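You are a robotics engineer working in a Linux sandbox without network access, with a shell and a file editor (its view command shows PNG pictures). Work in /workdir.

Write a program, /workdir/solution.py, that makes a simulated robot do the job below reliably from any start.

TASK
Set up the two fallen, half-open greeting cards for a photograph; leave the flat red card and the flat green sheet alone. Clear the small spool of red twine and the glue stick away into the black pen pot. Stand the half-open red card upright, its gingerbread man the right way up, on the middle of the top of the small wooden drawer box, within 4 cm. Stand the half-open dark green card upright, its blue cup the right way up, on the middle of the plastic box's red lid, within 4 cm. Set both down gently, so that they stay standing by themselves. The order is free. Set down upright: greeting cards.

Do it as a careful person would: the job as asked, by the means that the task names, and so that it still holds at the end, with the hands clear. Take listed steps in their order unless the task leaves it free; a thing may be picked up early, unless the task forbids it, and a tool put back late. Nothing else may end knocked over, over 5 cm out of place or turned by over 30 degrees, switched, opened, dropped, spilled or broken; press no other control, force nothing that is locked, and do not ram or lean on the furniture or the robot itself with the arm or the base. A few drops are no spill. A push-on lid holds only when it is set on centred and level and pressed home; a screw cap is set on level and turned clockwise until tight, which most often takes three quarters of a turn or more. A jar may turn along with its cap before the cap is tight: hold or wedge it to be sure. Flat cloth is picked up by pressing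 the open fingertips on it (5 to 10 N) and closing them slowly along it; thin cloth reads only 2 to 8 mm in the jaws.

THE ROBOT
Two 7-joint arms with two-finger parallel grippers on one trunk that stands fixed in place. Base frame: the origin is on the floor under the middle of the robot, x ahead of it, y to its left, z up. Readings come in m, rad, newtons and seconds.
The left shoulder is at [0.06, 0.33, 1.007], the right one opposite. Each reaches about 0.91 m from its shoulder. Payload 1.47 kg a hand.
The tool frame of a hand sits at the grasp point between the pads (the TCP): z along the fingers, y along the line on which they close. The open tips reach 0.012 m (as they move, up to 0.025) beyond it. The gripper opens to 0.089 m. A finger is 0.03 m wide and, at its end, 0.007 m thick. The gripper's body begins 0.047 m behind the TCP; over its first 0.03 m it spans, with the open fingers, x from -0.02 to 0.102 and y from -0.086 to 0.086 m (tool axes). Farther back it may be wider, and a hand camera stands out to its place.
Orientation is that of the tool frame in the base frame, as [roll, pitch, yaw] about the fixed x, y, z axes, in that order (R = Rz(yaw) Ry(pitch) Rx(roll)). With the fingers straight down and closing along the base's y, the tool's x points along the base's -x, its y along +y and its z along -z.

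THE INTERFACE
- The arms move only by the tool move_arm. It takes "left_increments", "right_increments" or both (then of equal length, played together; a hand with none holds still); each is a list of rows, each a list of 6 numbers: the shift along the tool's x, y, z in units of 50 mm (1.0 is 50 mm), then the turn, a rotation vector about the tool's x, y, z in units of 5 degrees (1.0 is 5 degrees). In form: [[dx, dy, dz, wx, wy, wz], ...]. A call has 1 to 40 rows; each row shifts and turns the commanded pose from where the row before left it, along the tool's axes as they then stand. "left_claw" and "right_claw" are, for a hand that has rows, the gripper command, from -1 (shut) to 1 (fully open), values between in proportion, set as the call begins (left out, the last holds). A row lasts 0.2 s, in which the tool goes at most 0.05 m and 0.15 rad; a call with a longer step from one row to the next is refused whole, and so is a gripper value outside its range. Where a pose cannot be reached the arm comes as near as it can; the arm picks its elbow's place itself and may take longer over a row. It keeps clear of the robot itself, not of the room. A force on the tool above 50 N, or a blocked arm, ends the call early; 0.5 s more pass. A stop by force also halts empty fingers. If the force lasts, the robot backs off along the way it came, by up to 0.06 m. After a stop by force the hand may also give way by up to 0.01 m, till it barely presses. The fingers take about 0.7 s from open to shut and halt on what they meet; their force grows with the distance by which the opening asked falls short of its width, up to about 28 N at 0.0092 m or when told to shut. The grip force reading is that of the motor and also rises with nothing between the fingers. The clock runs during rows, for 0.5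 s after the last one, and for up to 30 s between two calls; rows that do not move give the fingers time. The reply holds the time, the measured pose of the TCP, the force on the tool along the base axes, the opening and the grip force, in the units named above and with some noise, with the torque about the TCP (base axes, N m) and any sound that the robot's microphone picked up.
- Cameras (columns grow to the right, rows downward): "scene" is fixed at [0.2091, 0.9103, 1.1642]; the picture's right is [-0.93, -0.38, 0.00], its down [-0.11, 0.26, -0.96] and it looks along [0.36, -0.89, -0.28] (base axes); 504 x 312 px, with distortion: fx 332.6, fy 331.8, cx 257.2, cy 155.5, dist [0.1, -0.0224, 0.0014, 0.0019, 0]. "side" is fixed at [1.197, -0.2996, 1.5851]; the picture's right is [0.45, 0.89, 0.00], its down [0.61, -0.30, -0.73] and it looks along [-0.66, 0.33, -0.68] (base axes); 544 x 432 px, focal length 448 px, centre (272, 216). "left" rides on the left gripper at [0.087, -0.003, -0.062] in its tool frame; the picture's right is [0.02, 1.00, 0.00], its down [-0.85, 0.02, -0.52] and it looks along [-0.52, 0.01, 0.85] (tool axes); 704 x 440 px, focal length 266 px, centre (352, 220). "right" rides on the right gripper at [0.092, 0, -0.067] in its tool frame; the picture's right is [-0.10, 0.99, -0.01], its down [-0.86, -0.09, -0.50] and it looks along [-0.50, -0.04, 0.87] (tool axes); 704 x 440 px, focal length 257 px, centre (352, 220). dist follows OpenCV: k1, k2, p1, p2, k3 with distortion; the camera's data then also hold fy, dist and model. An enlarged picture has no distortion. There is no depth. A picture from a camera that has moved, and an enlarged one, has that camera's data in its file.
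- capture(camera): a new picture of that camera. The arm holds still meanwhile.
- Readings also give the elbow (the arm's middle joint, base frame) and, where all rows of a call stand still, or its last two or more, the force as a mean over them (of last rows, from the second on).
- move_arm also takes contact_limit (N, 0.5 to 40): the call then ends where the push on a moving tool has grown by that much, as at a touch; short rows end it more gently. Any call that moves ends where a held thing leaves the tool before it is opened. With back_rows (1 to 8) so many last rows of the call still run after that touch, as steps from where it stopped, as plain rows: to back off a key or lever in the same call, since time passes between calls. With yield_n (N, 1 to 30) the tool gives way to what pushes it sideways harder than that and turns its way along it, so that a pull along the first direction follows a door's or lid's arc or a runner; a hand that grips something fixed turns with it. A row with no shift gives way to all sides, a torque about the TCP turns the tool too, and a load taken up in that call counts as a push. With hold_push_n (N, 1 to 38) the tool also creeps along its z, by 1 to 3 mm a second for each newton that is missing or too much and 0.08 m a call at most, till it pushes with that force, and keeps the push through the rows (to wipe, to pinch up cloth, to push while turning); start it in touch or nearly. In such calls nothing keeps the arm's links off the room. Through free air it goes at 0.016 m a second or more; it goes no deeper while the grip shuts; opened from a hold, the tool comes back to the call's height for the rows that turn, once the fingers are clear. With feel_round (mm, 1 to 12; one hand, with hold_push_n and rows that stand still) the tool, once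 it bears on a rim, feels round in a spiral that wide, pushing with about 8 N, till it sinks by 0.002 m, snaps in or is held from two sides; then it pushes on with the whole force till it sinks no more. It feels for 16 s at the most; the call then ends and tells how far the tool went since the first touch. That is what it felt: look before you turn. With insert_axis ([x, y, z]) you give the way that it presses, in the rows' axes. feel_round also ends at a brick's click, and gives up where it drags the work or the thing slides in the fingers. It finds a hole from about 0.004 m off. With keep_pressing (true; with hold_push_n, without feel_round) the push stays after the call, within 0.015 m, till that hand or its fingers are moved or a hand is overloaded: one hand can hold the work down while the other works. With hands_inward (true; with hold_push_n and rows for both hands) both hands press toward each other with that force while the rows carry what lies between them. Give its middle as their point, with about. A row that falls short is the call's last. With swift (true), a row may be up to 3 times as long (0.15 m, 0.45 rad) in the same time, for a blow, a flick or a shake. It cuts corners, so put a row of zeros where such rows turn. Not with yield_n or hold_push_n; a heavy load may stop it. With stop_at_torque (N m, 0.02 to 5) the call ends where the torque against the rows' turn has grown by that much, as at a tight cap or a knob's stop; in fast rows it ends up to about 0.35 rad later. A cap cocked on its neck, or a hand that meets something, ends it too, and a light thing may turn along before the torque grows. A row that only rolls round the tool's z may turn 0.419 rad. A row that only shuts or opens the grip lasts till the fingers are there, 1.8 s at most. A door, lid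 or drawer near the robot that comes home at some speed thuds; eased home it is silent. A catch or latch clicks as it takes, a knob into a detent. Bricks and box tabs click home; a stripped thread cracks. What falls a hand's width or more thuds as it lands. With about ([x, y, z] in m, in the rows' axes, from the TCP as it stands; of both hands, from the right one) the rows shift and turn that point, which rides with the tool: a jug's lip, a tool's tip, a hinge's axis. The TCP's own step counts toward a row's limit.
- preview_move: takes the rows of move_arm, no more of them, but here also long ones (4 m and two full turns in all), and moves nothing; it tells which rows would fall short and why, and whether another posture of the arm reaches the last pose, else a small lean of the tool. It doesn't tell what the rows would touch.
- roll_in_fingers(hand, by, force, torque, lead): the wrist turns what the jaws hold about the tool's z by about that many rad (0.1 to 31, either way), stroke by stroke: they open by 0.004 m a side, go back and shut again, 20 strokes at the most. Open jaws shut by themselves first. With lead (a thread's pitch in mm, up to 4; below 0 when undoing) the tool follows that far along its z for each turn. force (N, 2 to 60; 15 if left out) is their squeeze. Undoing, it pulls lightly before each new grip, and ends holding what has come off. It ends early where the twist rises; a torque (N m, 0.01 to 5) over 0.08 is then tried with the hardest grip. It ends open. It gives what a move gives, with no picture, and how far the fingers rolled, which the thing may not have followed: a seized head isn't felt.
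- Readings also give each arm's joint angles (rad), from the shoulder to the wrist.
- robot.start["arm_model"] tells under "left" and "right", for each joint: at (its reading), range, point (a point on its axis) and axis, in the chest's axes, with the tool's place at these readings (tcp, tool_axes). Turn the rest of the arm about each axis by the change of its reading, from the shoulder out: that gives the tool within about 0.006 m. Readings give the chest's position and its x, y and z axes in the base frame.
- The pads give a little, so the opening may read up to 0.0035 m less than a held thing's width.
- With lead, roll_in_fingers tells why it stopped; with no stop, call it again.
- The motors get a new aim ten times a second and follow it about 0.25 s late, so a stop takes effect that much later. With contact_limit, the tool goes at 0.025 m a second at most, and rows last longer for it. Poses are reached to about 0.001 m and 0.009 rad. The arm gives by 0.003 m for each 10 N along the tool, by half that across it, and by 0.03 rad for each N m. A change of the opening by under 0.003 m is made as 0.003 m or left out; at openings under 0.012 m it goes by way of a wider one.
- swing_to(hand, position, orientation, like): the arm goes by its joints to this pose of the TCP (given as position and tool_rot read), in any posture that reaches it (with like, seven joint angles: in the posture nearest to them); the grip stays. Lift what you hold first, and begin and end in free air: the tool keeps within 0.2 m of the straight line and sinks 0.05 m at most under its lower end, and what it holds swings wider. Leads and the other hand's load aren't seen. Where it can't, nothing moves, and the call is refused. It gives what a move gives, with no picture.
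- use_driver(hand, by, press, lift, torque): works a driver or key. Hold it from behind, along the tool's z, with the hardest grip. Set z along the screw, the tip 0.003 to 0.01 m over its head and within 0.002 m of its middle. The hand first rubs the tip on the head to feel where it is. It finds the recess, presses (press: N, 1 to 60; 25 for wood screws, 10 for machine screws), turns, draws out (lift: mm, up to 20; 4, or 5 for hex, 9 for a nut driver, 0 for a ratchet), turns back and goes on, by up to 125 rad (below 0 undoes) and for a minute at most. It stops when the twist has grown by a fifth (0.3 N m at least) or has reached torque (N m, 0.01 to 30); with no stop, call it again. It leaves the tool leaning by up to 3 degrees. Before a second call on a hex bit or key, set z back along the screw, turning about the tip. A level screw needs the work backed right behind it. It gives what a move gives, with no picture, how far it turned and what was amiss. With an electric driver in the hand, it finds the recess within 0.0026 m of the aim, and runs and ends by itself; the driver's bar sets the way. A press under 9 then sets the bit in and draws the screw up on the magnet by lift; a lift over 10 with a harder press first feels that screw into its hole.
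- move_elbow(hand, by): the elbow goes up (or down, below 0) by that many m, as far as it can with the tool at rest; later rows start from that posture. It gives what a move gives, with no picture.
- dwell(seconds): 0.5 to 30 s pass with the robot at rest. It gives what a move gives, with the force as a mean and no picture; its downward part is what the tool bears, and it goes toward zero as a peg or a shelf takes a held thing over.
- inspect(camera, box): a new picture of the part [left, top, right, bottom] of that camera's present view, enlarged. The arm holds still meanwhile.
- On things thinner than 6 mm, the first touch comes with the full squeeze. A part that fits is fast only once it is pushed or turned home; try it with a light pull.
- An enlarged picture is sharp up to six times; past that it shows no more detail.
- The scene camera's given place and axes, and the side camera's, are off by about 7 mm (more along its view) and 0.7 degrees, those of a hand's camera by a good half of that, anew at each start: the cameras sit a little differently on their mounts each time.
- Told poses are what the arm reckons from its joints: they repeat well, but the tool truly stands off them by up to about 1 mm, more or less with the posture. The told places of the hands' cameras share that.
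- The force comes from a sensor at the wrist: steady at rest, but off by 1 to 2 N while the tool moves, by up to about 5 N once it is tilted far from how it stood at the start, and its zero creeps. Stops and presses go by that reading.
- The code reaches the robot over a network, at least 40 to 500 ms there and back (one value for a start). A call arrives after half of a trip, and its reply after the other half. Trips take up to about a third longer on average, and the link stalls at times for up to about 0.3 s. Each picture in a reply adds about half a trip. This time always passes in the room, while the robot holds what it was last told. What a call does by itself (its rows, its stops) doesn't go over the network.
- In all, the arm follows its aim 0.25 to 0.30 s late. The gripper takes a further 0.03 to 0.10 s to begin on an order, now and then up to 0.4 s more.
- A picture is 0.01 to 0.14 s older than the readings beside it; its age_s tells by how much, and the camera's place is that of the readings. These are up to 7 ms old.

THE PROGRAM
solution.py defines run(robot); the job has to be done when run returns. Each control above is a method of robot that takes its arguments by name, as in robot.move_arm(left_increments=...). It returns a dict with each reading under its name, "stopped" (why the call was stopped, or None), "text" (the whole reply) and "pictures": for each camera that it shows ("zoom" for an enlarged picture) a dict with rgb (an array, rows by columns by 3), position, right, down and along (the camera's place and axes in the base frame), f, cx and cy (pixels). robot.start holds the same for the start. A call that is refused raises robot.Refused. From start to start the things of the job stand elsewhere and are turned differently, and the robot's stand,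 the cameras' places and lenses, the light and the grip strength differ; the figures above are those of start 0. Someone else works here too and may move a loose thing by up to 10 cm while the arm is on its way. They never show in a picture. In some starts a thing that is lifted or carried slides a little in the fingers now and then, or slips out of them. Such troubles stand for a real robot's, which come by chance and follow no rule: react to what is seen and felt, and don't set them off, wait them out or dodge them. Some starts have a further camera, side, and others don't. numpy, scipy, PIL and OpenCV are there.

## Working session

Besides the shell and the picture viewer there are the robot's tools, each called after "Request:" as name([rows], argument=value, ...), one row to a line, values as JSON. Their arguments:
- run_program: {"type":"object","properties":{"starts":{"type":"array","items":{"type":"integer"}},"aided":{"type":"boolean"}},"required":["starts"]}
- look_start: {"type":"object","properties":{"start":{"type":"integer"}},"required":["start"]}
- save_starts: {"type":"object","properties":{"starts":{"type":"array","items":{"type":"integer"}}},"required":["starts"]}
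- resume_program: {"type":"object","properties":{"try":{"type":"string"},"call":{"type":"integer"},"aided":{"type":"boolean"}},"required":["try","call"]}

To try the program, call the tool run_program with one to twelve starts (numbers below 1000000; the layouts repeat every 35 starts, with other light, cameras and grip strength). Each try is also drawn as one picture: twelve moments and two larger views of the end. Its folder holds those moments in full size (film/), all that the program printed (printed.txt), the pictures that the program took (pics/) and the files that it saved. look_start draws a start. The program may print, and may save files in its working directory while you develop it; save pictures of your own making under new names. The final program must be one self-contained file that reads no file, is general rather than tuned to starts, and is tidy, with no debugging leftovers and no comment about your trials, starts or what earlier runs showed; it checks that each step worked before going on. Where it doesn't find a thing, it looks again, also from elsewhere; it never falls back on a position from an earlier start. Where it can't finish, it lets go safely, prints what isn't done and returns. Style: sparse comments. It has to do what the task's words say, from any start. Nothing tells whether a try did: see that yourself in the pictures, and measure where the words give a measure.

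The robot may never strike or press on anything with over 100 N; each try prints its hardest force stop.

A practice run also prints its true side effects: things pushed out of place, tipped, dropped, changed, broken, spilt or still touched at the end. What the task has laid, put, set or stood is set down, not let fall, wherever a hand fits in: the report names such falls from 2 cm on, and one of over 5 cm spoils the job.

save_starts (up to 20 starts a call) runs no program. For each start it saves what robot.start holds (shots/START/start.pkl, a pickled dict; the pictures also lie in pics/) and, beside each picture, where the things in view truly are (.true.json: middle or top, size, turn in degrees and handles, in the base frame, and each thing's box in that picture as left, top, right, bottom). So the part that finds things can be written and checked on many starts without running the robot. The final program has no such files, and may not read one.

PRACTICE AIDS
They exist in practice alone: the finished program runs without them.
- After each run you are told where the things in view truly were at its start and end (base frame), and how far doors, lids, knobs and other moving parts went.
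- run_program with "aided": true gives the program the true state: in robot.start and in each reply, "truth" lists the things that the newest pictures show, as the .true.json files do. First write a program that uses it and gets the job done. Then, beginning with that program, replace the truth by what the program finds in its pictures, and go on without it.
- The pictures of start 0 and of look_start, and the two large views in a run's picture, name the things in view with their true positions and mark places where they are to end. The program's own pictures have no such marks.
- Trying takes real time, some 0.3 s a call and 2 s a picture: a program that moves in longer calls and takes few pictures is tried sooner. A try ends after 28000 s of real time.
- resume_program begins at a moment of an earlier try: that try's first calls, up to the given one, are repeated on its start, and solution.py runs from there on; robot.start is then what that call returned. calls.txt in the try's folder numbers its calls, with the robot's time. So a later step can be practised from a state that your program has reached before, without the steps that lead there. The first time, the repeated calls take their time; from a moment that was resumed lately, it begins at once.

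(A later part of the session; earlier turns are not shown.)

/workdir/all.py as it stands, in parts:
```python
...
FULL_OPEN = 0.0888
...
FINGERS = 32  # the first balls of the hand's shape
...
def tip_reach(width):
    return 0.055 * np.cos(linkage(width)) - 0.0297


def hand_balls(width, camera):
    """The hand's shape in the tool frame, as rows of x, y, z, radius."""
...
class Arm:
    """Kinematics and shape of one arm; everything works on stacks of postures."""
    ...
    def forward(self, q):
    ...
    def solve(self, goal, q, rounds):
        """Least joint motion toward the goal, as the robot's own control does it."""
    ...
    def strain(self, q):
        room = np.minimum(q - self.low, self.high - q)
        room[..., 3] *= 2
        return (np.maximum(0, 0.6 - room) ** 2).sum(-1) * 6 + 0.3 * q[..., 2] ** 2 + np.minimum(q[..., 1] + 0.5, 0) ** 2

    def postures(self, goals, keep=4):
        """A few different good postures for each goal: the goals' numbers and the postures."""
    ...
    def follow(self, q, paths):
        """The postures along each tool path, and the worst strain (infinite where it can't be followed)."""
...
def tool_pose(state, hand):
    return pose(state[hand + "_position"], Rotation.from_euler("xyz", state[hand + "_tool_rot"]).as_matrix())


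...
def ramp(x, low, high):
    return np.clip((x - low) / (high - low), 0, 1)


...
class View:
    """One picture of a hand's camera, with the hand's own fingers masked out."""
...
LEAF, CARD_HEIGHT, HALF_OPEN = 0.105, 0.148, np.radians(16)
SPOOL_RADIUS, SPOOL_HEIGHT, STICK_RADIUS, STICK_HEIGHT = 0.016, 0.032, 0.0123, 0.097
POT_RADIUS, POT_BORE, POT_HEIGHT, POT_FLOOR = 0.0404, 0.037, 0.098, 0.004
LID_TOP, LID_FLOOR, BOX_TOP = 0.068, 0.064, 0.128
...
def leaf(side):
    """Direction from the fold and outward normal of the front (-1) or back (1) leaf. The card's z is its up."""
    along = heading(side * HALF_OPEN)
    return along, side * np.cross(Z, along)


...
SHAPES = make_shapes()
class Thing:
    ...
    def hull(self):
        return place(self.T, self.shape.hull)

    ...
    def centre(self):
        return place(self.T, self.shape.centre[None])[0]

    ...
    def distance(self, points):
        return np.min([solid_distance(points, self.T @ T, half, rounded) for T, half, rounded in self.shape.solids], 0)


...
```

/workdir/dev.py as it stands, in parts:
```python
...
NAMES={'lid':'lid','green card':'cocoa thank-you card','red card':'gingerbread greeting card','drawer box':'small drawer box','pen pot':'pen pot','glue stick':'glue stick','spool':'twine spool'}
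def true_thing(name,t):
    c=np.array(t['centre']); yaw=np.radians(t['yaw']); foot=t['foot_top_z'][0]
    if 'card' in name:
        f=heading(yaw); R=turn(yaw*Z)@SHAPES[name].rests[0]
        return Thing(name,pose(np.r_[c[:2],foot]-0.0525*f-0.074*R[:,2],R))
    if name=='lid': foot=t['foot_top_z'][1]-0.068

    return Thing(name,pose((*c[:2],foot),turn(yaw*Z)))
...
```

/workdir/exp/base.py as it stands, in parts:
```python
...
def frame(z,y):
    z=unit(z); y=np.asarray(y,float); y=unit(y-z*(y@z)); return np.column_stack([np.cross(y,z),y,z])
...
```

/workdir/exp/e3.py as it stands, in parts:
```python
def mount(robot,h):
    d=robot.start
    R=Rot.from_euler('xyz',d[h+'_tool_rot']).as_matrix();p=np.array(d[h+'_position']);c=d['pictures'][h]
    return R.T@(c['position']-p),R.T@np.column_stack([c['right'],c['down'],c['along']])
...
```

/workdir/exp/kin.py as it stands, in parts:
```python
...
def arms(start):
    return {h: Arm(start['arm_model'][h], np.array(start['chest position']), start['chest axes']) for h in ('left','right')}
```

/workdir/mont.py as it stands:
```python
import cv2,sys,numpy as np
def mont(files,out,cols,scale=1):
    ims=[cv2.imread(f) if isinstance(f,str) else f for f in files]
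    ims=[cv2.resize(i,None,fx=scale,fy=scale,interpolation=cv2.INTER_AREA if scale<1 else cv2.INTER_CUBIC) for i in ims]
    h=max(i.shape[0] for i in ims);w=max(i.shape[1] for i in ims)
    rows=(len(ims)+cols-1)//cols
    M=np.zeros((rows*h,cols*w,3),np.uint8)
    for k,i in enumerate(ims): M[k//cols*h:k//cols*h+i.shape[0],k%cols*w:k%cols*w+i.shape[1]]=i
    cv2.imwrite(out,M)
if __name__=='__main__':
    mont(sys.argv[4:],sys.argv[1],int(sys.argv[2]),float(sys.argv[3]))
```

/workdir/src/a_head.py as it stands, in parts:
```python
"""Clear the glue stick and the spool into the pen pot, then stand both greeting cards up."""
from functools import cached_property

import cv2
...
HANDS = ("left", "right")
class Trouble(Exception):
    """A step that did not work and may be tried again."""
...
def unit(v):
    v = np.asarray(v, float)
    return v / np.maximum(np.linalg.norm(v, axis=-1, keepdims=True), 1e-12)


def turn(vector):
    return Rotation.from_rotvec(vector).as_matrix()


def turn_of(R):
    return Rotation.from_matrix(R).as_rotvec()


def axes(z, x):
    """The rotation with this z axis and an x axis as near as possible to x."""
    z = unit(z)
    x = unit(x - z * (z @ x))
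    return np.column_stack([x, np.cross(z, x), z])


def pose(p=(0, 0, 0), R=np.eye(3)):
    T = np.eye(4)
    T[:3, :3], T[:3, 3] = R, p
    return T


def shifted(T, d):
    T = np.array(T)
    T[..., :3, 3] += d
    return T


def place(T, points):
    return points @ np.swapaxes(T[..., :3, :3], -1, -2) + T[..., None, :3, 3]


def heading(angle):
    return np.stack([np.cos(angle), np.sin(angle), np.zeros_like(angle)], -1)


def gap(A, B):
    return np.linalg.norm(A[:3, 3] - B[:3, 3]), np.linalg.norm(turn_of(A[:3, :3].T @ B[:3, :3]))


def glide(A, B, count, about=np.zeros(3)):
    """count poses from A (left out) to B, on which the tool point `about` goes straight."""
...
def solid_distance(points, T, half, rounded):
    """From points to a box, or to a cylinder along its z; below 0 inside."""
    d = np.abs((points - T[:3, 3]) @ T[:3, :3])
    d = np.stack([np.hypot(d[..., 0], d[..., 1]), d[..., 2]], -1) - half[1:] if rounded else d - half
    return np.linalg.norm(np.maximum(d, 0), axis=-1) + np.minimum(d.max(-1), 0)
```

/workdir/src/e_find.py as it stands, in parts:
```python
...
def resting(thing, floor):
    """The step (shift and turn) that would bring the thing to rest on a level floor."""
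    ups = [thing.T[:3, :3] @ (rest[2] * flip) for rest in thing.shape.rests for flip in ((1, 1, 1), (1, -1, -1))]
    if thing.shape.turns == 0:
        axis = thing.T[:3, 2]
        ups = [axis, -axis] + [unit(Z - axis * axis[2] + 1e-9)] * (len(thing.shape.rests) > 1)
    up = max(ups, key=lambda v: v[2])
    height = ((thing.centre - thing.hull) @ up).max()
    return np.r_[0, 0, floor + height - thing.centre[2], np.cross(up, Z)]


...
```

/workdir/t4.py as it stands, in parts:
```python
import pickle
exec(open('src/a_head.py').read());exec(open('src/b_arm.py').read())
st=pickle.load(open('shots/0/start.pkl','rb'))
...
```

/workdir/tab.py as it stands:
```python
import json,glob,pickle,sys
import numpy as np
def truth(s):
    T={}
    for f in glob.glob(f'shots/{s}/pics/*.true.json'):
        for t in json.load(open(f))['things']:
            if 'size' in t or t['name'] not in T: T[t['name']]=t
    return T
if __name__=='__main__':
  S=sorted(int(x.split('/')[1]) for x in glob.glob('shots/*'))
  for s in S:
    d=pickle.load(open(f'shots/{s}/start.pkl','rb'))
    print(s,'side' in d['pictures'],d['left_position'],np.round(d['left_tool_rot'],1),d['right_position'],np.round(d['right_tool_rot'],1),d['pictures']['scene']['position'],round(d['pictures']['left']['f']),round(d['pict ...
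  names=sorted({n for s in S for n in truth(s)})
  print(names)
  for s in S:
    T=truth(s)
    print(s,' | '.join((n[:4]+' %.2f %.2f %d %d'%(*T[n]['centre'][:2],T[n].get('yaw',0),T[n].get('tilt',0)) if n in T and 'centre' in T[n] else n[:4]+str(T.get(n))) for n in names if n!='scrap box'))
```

```bash
cd /workdir; python3 - <<'E'
s=open('src/e_find.py').read()
s=s.replace('''    up = max(ups, key=lambda v: v[2])
    height = ((thing.centre - thing.hull) @ up).max()
    return np.r_[0, 0, floor + height - thing.centre[2], np.cross(up, Z)]''','''    return np.r_[0, 0, floor - thing.hull[:, 2].min(), np.cross(max(ups, key=lambda v: v[2]), Z)]''')
open('src/e_find.py','w').write(s)
s=open('src/a_head.py').read()
s=s.replace("from functools import cached_property\n","from collections import namedtuple\nfrom functools import cached_property\n")
open('src/a_head.py','w').write(s)
E
cat > src/f_move.py <<'E'


# ---------------------------------------------------------------- moving and looking

PARK = np.array([-0.9, -0.5, 0, 2.0, 0, 1.6, 0])
TRAVEL_ROOM = 0.03


class Mover:
    """The robot, and what it knows of its surroundings. A load is a Thing placed in the tool frame."""

    def __init__(self, robot):
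        self.robot, self.state = robot, robot.start
        self.arms = {hand: Arm(hand, robot.start) for hand in HANDS}
        self.offsets = {hand: np.eye(4) for hand in HANDS}
        self.things, self.loads, self.desk = {}, {}, 0.85

    def tool(self, hand):
        return tool_pose(self.state, hand)

    def joints(self, hand):
        return np.array(self.state[hand + "_joint angles"], float)

    def width(self, hand):
        return float(np.clip(self.state[hand + "_width"], 0, FULL_OPEN))

    def besides(self, *names):
        return [thing for thing in self.things.values() if thing.name not in names]

    def held(self, hand):
        return Thing(self.loads[hand].name, self.tool(hand) @ self.loads[hand].T)

    def room(self, points, radii, things):
        gaps = np.min([points[..., 2] - self.desk] + [thing.distance(points) for thing in things], 0)
        return (gaps - radii).min(-1)

    def hand_room(self, hand, tools, width, things):
        balls = hand_balls(width, self.arms[hand].mount[:3, 3])
        return self.room(place(tools, balls[:, :3]), balls[:, 3] + 0.004 * (np.arange(len(balls)) >= FINGERS), things)

    def load_room(self, tools, load, things):
        points = place(tools @ load.T, load.shape.body)
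        return np.min([np.ones(points.shape[:-1])] + [thing.distance(points) for thing in things], 0).min(-1)

    def arm_room(self, hand, q, things):
        """Room left around the arm: to the things, the robot itself, and whatever hangs high over the desk."""
        arm, other = self.arms[hand], HANDS[hand == "left"]
        centres, radii = arm.balls(q, FULL_OPEN)
        centres, radii = centres[..., FINGERS - 1:, :], radii[FINGERS - 1:]
        gaps = [np.hypot(centres[..., 0] - arm.shoulder[0] + 0.17, centres[..., 1]) - 0.035,
                np.maximum(self.desk + 0.66 - centres[..., 2], 0.62 - np.linalg.norm((centres - arm.shoulder)[..., :2], axis=-1))]
        for side in HANDS:
            post = solid_distance(centres, pose(self.arms[side].shoulder - 0.12 * Z), np.array([0.065, 0.065, 0.18]), True)
            gaps.append(post + (np.arange(len(radii)) >= len(radii) - 4) * (side == hand))
        near, sizes = self.arms[other].balls(self.joints(other), FULL_OPEN)
        gaps += [np.linalg.norm(centres - p, axis=-1) - r - 0.03 for p, r in zip(near[-15:], sizes[-15:])]
        return np.minimum((np.min(gaps, 0) - radii).min(-1), self.room(centres[..., -9:, :], radii[-9:] + 0.01, things))

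    def free_room(self, hand, q):
        tools, things = self.arms[hand].forward(q)[0], self.besides()
        room = np.minimum(self.hand_room(hand, tools, self.width(hand), things), self.arm_room(hand, q, things) + 0.02)
        if hand in self.loads:
            low = place(tools @ self.loads[hand].T, self.loads[hand].shape.hull)[..., 2].min(-1) - self.desk
            room = np.min([room, low - 0.02, self.load_room(tools, self.loads[hand], things)], 0)
        return room

    def move(self, hand, goals, step=0.025, touch=None):
        """Straight moves of the tool. True if they ended at a touch."""
        rows, at = [], self.tool(hand)
        for goal in goals:
            length, angle = gap(at, goal)
            for T in glide(at, goal, int(max(length / step, angle / min(0.1, 4 * step))) + 1):
                rows.append([*(T[:3, 3] - at[:3, 3]) @ at[:3, :3] / 0.05, *turn_of(at[:3, :3].T @ T[:3, :3]) / np.radians(5)])
                at = T
        for k in range(0, len(rows), 40):
            more = {"contact_limit": touch} if touch else {}
            self.state = self.robot.move_arm(**{hand + "_increments": np.array(rows[k:k + 40]).tolist()}, **more)
            if self.state["stopped"]:
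                if touch and "force changed" in self.state["stopped"]:
                    return True
                raise Trouble(f"the {hand} arm stopped: {self.state['stopped']}")
        length, angle = gap(self.tool(hand), at)
        if length > 0.005 or angle > 0.04:
            raise Trouble(f"the {hand} arm fell short")
        return False

    def grip(self, hand, width):
        claw = float(np.clip(2 * width / FULL_OPEN - 1, -1, 1))
        self.state = self.robot.move_arm(**{hand + "_increments": [[0.0] * 6] * 5, hand + "_claw": claw})

    def raised(self, hand, q):
        arm = self.arms[hand]
        T = arm.forward(q)[0]
        return arm.solve(shifted(T, 0.13 * Z + 0.12 * (arm.shoulder - T[:3, 3]) * (1, 1, 0)), q[None], 12)[0][0]

    def route_room(self, hand, route):
        """The least room on a way by joints; a way that the robot might not take as it is counts as tight."""
        rooms = []
        for a, b in zip(route, route[1:]):
            t = np.linspace(0, 1, 8 + int(14 * np.abs(b - a).max()))[:, None]
            q = a + (b - a) * t
            p = self.arms[hand].forward(q)[0][:, :3, 3]
            stray = np.linalg.norm(p - p[0] - (p[-1] - p[0]) * t, axis=1).max()
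            sink = min(p[0, 2], p[-1, 2]) - p[:, 2].min()
            rooms += [self.free_room(hand, q).min(), TRAVEL_ROOM + 0.1 * min(0.18 - stray, 3 * (0.04 - sink))]
        return min(rooms)

    def travel(self, hand, goal):
        """Go by the joints to a posture, round everything that is known."""
        start = self.joints(hand)
        if np.abs(goal - start).max() < 0.06:
            return
        lifted, above = self.raised(hand, start), self.raised(hand, goal)
        between = self.raised(hand, (lifted + above) / 2)
        enough = min(TRAVEL_ROOM, self.free_room(hand, np.array([start, goal])).min() - 0.003)
        best = -np.inf, []
        for vias in ([], [self.raised(hand, (start + goal) / 2)], [lifted], [above], [lifted, above], [lifted, between, above],
                     [lifted, self.raised(hand, lifted), self.raised(hand, above), above], [lifted, PARK, above]):
            room = self.route_room(hand, [start, *vias, goal])
            if room > best[0]:
                best = room, vias
            if room >= enough:
                break
        if best[0] < min(enough, 0.01):
            raise Trouble(f"no free way for the {hand} arm")
        for q in [*best[1], goal]:
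            T = self.arms[hand].forward(q)[0]
            try:
                self.state = self.robot.swing_to(hand=hand, position=T[:3, 3].tolist(), like=q.tolist(),
                                                 orientation=Rotation.from_matrix(T[:3, :3]).as_euler("xyz").tolist())
            except self.robot.Refused as refusal:
                raise Trouble(f"the {hand} arm can't swing there: {refusal}") from None
            if self.state["stopped"]:
                raise Trouble(f"the {hand} arm stopped: {self.state['stopped']}")

    def bring(self, hand, goal):
        self.travel(HANDS[hand == "left"], PARK)
        self.travel(hand, goal)

    def look(self, hand, thing=None):
        """A picture from this hand, enlarged round the thing if one is given."""
        picture = self.robot.start["pictures"][hand]
        size = np.array(picture["rgb"].shape[1::-1])
        low, high = np.zeros(2), size
        if thing is not None:
            camera = self.tool(hand) @ self.arms[hand].mount
            points = (thing.hull - camera[:3, 3]) @ camera[:3, :3]
            depth = np.maximum(points[:, 2:], 0.02)
            pixels = np.clip(points[:, :2] / depth * picture["f"] + (picture["cx"], picture["cy"]), 0, size)
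            span = size * np.clip(((np.ptp(pixels, axis=0) + 0.04 * picture["f"] / depth.mean()) / size).max(), 0.18, 1)
            low = np.clip((pixels.min(0) + pixels.max(0) - span) / 2, 0, size - span)
            high = low + span
        zoom = self.robot.inspect(camera=hand, box=[int(round(v)) for v in (*low, *high)])["pictures"]["zoom"]
        view = View(zoom, hand, self.tool(hand), self.width(hand))
        view.T = view.told @ self.offsets[hand]
        return view

    def aims(self, hand, eyes, targets, downs):
        """Tool poses that put the camera at the eyes, with the targets a little above the picture's middle."""
        cameras = [pose(eye, axes(target - eye, np.cross(down, target - eye)) @ turn(-0.15 * X))
                   for eye, target, down in zip(eyes, targets, downs)]
        return np.array(cameras) @ np.linalg.inv(self.arms[hand].mount)

    def look_round(self, thing, count=2, slope=0.6, distance=0.36, whole=False, start_with=()):
        """Pictures of a thing from several directions that nothing known blocks; slope: their lean from upright."""
        target, others = thing.centre, self.besides(thing.name, "pen pot")
        hands = [hand for hand in HANDS if hand not in self.loads]
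        hand = min(hands, key=lambda h: np.linalg.norm(target - self.arms[h].shoulder))
        self.travel(HANDS[hand == "left"], PARK)
        arm, ways, eyes, downs = self.arms[hand], [], [], []
        back = unit((arm.shoulder - target) * (1, 1, 0))
        for lean in (slope, slope + 0.3):
            for way in np.sin(lean) * heading(np.arange(10) * np.pi / 5) + np.cos(lean) * Z:
                for reach in (distance, distance + 0.14):
                    for down in (back, turn(1.1 * Z) @ back, turn(-1.1 * Z) @ back):
                        ways.append(way), eyes.append(target + reach * way), downs.append(down - 0.5 * Z)
        ways, eyes = np.array(ways), np.array(eyes)
        index, q = arm.postures(self.aims(hand, eyes, [target] * len(eyes), downs), 1)
        sights = target + (eyes[index, None] - target) * np.linspace(0.04, 0.7, 30)[:, None]
        hidden = np.min([np.ones(len(q))] + [other.distance(sights).min(1) for other in others], 0)
        cost = (arm.strain(q) + 5 * np.linalg.norm(eyes[index] - target, axis=1) - 2 * ways[index, 2]
                + 2 * ramp(hidden, 0.025, 0.005) + 100 * (self.free_room(hand, q) < 0.05))
        views = list(start_with)
        while len(views) < count and len(q):
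            alike = sum(4 * ramp(ways[index] @ unit(view.eye - target), np.cos(1.5 * slope), 1) for view in views)
            k = np.argmin(cost + alike + 0.2 * np.abs(q - self.joints(hand)).max(1))
            if cost[k] > 50:
                break
            cost[k] += 100
            try:
                self.travel(hand, q[k])
            except Trouble:
                continue
            views.append(self.look(hand, None if whole else thing))
        if not views:
            raise Trouble(f"no view of the {thing.name}")
        return views
E
cat > src/g_plan.py <<'E'


# ---------------------------------------------------------------- planning

GOALS = {"glue stick": "pen pot", "spool": "pen pot", "red card": "drawer box", "green card": "lid"}
SUPPORTS = {"drawer box": BOX_TOP, "lid": LID_FLOOR}
THICKNESS = {"glue stick": 2 * STICK_RADIUS, "spool": 2 * SPOOL_RADIUS, "red card": 0.001, "green card": 0.001}
TILTS = np.radians([0, 14, -14, 28, -28, 42, -42])
Option = namedtuple("Option", "cost hand tool hover kind last")


def opening(name):
    return THICKNESS[name] + 0.023


def card_grasps():
    """Tool poses on the upper outer corner of either leaf, in the card's frame, with a kind and a cost."""
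    for side in (-1, 1):
        along = leaf(side)[0]
        for slope in np.radians([10, 25, 40, 55, 72, 90]):
            back = np.cos(slope) * along + np.sin(slope) * Z
            for sign in (1, -1):
                T = pose(0.081 * along + 0.121 * Z + 0.025 * back, axes(-back, sign * (along * back[2] - Z * np.cos(slope))))
                yield T, (side, slope, sign), 2 * (slope - 0.8) ** 2


def round_grasps(thing):
    """Tool poses on either end of the stick or the spool, upright or lying."""
    height, up = 2 * thing.shape.half[2], thing.T[2, :3]
    upright, small = abs(up[2]) > 0.9, thing.name == "spool"
    tilts = TILTS if upright else np.radians([90, -90] if small else [55, -55, 70, -70])
    for end in (1, -1):
        E = pose(height * (end + 1) / 2 * Z, axes(end * Z, X if upright else up))
        for tilt in tilts:
            bite = 0.016 if not (small and upright) else 0.009
            for side in heading(np.arange(12) * np.pi / 6 if upright else np.array([-0.4, 0, 0.4])):
                back = np.cos(tilt) * Z + np.sin(abs(tilt)) * side
                R = axes(-back, (1 if tilt >= 0 else -1) * (np.sin(abs(tilt)) * Z - np.cos(tilt) * side))
                tip = -bite * Z - 0.003 * np.sin(abs(tilt)) ** 4 * side
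                yield E @ pose(tip + tip_reach(THICKNESS[thing.name]) * back, R), tilt, 0.5 * tilt ** 2


def way_out(tools, back, up):
    """From these poses back along the fingers and then straight up, in six steps."""
    behind = shifted(tools, -back * tools[..., :3, 2])
    return np.concatenate([glide(tools, behind, 3), glide(behind, shifted(behind, up * Z), 3)], -3)


def way_up(tools, height):
    return glide(tools, shifted(tools, height * Z), 5)


def approach(name, tools):
    return way_out(tools, 0.055, 0.07) if "card" in name else way_out(tools, 0.04, 0.06)


def standing_pose(support, yaw):
    R = turn(yaw * Z)
    return pose(support.T[:3, 3] + SUPPORTS[support.name] * Z - R @ (0.051 * X), R)


def pot_spots(pot, inside, load, turns):
    """For each turn of the tool, the best pose to let the load go in the pot, and its cost."""
    hand = hand_balls(THICKNESS[load.name] + 0.005, np.zeros(3))[:FINGERS + 12]
    fingers = hand[:FINGERS].reshape(2, -1, 4)
    body = place(load.T, load.shape.body)
    balls = np.vstack([hand, ((fingers[:, 1:] + fingers[:, :-1]) / 2).reshape(-1, 4), np.c_[body, np.zeros(len(body))]])
    shifts = np.array([(x, y, 0) for x in range(-8, 9) for y in range(-8, 9) if x * x + y * y < 66]) * 0.003
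    rim, floor = pot.T[2, 3] + POT_HEIGHT, pot.T[2, 3] + POT_FLOOR
    filling = [(p, thing.shape.half[0] * (1.25 if thing.name == "spool" else 1)) for thing in inside for p in place(
        thing.T, thing.shape.centre + np.linspace(-1, 1, 9)[:, None] * (thing.shape.half[2] - thing.shape.half[0]) * Z)]
    tools, costs = [], []
    for R in turns:
        origins = (pot.T[:3, 3] + shifts - R @ load.centre) * (1, 1, 0)
        points = origins[:, None] + balls[:, :3] @ R.T
        wall = np.linalg.norm((points - pot.T[:3, 3])[..., :2], axis=2)
        wall = np.maximum(0, np.maximum(POT_BORE - wall, wall - POT_RADIUS))
        apart = [np.linalg.norm((points - p)[..., :2], axis=2) for p, _ in filling]
        heights = []
        for margin in (0.0025, 0.004):
            size = balls[:, 3] + margin
            lowest = np.where(wall < size, rim + np.sqrt(np.maximum(0, size ** 2 - wall ** 2)), floor + balls[:, 3])
            for (p, radius), d in zip(filling, apart):
                reach = size + radius - 0.001
                lowest = np.maximum(lowest, (d < reach) * (p[2] + np.sqrt(np.maximum(0, reach ** 2 - d ** 2))))
            heights.append((lowest - points[..., 2]).max(1))
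        falls = np.array(heights) + (body @ R[2]).min() - floor
        cost = 40 * falls[0] + 150 * np.maximum(0, falls[0] - 0.04) + 15 * np.minimum(falls[1], falls[0] + 0.02)
        if not inside:
            cost -= (30 if load.name == "glue stick" else 10) * np.linalg.norm(shifts, axis=1)
        k = np.argmin(cost)
        tools.append(pose(origins[k] + heights[0][k] * Z, R))
        costs.append(cost[k] + (6 if load.name == "glue stick" else 0.5) * (1 - abs(R[2] @ load.T[:3, 2]))
                     + 100 * (falls[0][k] > 0.085))
    return np.array(tools), np.array(costs)


class Planner(Mover):
    def within_reach(self, hand, tools):
        return np.linalg.norm(tools[:, :3, 3] - 0.22 * tools[:, :3, 2] - self.arms[hand].shoulder, axis=1) < 0.78

    def options(self, hand, tools, costs, kinds, first, second):
        """Postures from which the arm can follow both paths; it comes in along `first` and leaves along `second`."""
        arm, keep = self.arms[hand], np.flatnonzero(self.within_reach(hand, tools) & (costs < 50))
        if not len(keep):
            return []
        index, q = arm.postures(tools[keep], 2)
        index = keep[index]
        (way_in, strain_in), (way_off, strain_off) = arm.follow(q, first[index]), arm.follow(q, second[index])
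        cost = costs[index] + np.maximum(strain_in, strain_off)
        for k in np.flatnonzero(cost < 50):
            room = self.arm_room(hand, np.vstack([q[k], way_in[k, 1::2], way_off[k, ::2]]), self.besides()).min()
            cost[k] += 2 * ramp(room, 0.04, 0) + 100 * (room < 0)
        return [Option(cost[k], hand, tools[index[k]], way_in[k, -1], kinds[index[k]], way_off[k, -1])
                for k in np.argsort(cost) if cost[k] < 50]

    def picks(self, hand, thing):
        grasps, kinds, costs = zip(*(card_grasps() if "card" in thing.name else round_grasps(thing)))
        tools, width, others = thing.T @ np.array(grasps), opening(thing.name), self.besides(thing.name)
        coming, lift = approach(thing.name, tools), way_up(tools, 0.16)
        poses = np.concatenate([tools[:, None], coming], 1)
        room = np.minimum(self.hand_room(hand, poses, width, others + [thing]).min(1),
                          self.hand_room(hand, lift, width, others).min(1))
        rising = [thing.shape.body @ thing.T[:3, :3].T + thing.T[:3, 3] + z * Z for z in np.arange(0, 0.12, 0.006)]
        pinned = any(np.min(other.distance(np.array(rising[2:]))) < min(0, np.min(other.distance(rising[0]))) - 0.003
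                     or "card" in other.name and np.min(thing.distance(place(other.T, other.shape.body) - 0.012 * Z)) < -0.002
                     for other in others if other.name != "pen pot")
        spare = self.hand_room(hand, poses + pose(0.02 * Z, np.zeros((3, 3))) * (np.arange(4)[:, None] < 3), width, others).min(1)
        costs = np.array(costs) + 2 * ramp(room, 0.008, 0) + ramp(spare, 0.025, 0) + 100 * (room < 0.001) + 10 * pinned
        return self.options(hand, tools, costs, kinds, coming, lift)

    def contents(self):
        return [self.things[name] for name in ("glue stick", "spool") if self.is_done(name)]

    def places(self, hand, load):
        target = self.things[GOALS[load.name]]
        others = self.besides(load.name)
        back = unit((self.arms[hand].shoulder - target.centre) * (1, 1, 0))
        if target.name == "pen pot":
            turns = [turn(a * Z) @ axes(-Z, back) @ turn(tilt * Y) for a in np.arange(12) * np.pi / 6
                     for tilt in (*TILTS, 0.98, -0.98, 1.22, -1.22)]
            near = self.within_reach(hand, np.array([pose(target.centre + 0.04 * Z, R) for R in turns]))
            turns = [R for R, ok in zip(turns, near) if ok and R[:, 2] @ back < 0.1
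                     and (abs(R[2] @ load.T[:3, 2]) > 0.94 or load.name == "spool" and R[2, 2] < -0.7)]
            if not turns:
                return []
            tools, costs = pot_spots(target, self.contents(), load, turns)
            coming = leaving = way_up(tools, 0.13)
            others = [thing for thing in others if np.linalg.norm(thing.centre - target.centre) > POT_RADIUS + 0.01]
            room = self.hand_room(hand, np.concatenate([tools[:, None], coming], 1), opening(load.name), others).min(1)
            kinds = [None] * len(tools)
        else:
            long_side = np.arctan2(target.T[1, 0], target.T[0, 0])
            kinds = long_side + np.arange(24) * np.pi / 12
            cards = np.array([standing_pose(target, yaw) for yaw in kinds])
            tools = cards @ np.linalg.inv(load.T)
            costs = 0.4 * (1 - cards[:, :3, :3] @ leaf(-1)[1] @ unit(-target.centre * (1, 1, 0)))
            if target.name == "lid":
                costs += 4 * (np.abs(np.sin(kinds - long_side)) > 0.1)
            coming, leaving = way_up(tools, 0.07), way_out(tools, 0.06, 0.07)
            room = np.minimum(self.hand_room(hand, np.concatenate([tools[:, None], coming, leaving], 1), 0.024, others).min(1),
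                              self.load_room(coming, load, self.besides(load.name, target.name)).min(1))
        costs = costs + ramp(room, 0.03, 0) + 100 * (room < 0.005)
        return self.options(hand, tools, costs, kinds, coming, leaving)

    def plan(self, name):
        """The best way to pick the thing up such that the same hand can set it down, or None."""
        thing, best = self.things[name], (50, None)
        for hand in HANDS:
            places = {}
            for pick in self.picks(hand, thing):
                if pick.cost - 1 > best[0]:
                    break
                if pick.kind not in places:
                    places[pick.kind] = self.places(hand, Thing(name, np.linalg.inv(pick.tool) @ thing.T))
                for option in places[pick.kind]:
                    cost = pick.cost + option.cost + 0.25 * np.linalg.norm(option.hover - pick.last)
                    if cost < best[0]:
                        best = cost, pick
        return best[1] and best[1]._replace(cost=best[0])

    def is_done(self, name):
        if name not in self.things or GOALS[name] not in self.things:
            return False
        thing, target = self.things[name], self.things[GOALS[name]]
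        off = thing.centre - target.T[:3, 3]
        if target.name == "pen pot":
            return np.hypot(*off[:2]) < POT_BORE and off[2] < POT_HEIGHT
        return (np.hypot(*off[:2]) < 0.03 and thing.T[2, 2] > np.cos(0.14)
                and abs(off[2] - CARD_HEIGHT / 2 - SUPPORTS[target.name]) < 0.012)
E
cat > t11.py <<'E'
from dev import *
from tab import truth
class Fake:
    def __init__(s,st): s.start=st
for s in [int(a) for a in sys.argv[1:]] or range(35):
    st=pickle.load(open(f'shots/{s}/start.pkl','rb')); T=truth(s)
    if not all(NAMES[n] in T for n in SHAPES): print(s,'missing',[n for n in SHAPES if NAMES[n] not in T]); continue
    P=Planner(Fake(st)); P.state=dict(st,**{h+'_joint angles':PARK for h in HANDS})
    P.things={n:true_thing(n,T[NAMES[n]]) for n in SHAPES}; P.desk=T['glue stick']['foot_top_z'][0]
    line=''
    for n in GOALS:
        t0=time.time(); p=P.plan(n)
        if p is None: line+=f' | {n[:3]} NONE'; continue
        load=Thing(n,np.linalg.inv(p.tool)@P.things[n].T); o=min(P.places(p.hand,load),key=lambda o:o.cost+0.25*np.linalg.norm(o.hover-p.last))
        P.things[n]=Thing(n,o.tool@load.T); pot=P.things['pen pot']
        line+=' | %s %s %.1f %.0fs '%(n[:3],p.hand[0],p.cost,time.time()-t0)
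        if 'card' in n: line+='a%d s%d yaw%d'%(np.degrees(p.kind[1]),p.kind[2],(np.degrees(o.kind)+180)%360-180)
        else:
            fall=P.things[n].hull[:,2].min()-pot.T[2,3]-POT_FLOOR
            line+='t%d fall%d off%s'%(np.degrees(p.kind),fall*1e3,np.round((P.things[n].centre-pot.centre)[:2]*1e3).astype(int)); P.things[n].T[2,3]-=fall
    print('%2d'%s,line,flush=True)
E
python3 t11.py 0 1 4 5 30 33 34
```

```text
 0  | glu l 0.1 2s t-28 fall0 off[ 9 -9] | spo l 5.7 6s t42 fall51 off[ 9 -9] | red r 1.3 0s a40 s1 yaw-140 | gre r 0.7 1s a40 s1 yaw-89
 1  | glu l 0.8 1s t28 fall0 off[ 9 -3] | spo l 9.5 2s t42 fall69 off[3 0] | red NONE | gre r 0.6 1s a40 s1 yaw-92
 4  | glu l 0.3 1s t-42 fall0 off[15  6] | spo l 8.1 3s t42 fall63 off[15  6] | red r 1.8 0s a40 s-1 yaw-144 | gre r 1.4 1s a40 s-1 yaw109
 5  | glu l 0.2 2s t-28 fall0 off[-3 12] | spo l 6.2 6s t42 fall52 off[-3 12] | red l 1.5 1s a40 s1 yaw-120 | gre r 4.8 0s a40 s1 yaw-93
30  | glu r -0.2 2s t14 fall0 off[ 0 12] | spo r 4.7 6s t28 fall43 off[ 0 12] | red NONE | gre r 0.6 1s a40 s1 yaw-129
33  | glu l 0.3 2s t42 fall0 off[  9 -12] | spo l 7.6 4s t42 fall62 off[  9 -12] | red r 1.4 1s a25 s1 yaw-126 | gre r 0.7 1s a40 s1 yaw-106
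34  | glu l -0.0 2s t14 fall0 off[ 6 -9] | spo l 4.0 8s t28 fall43 off[ 6 -9] | red r 1.2 1s a25 s1 yaw-129 | gre r 0.6 1s a40 s1 yaw-86
```

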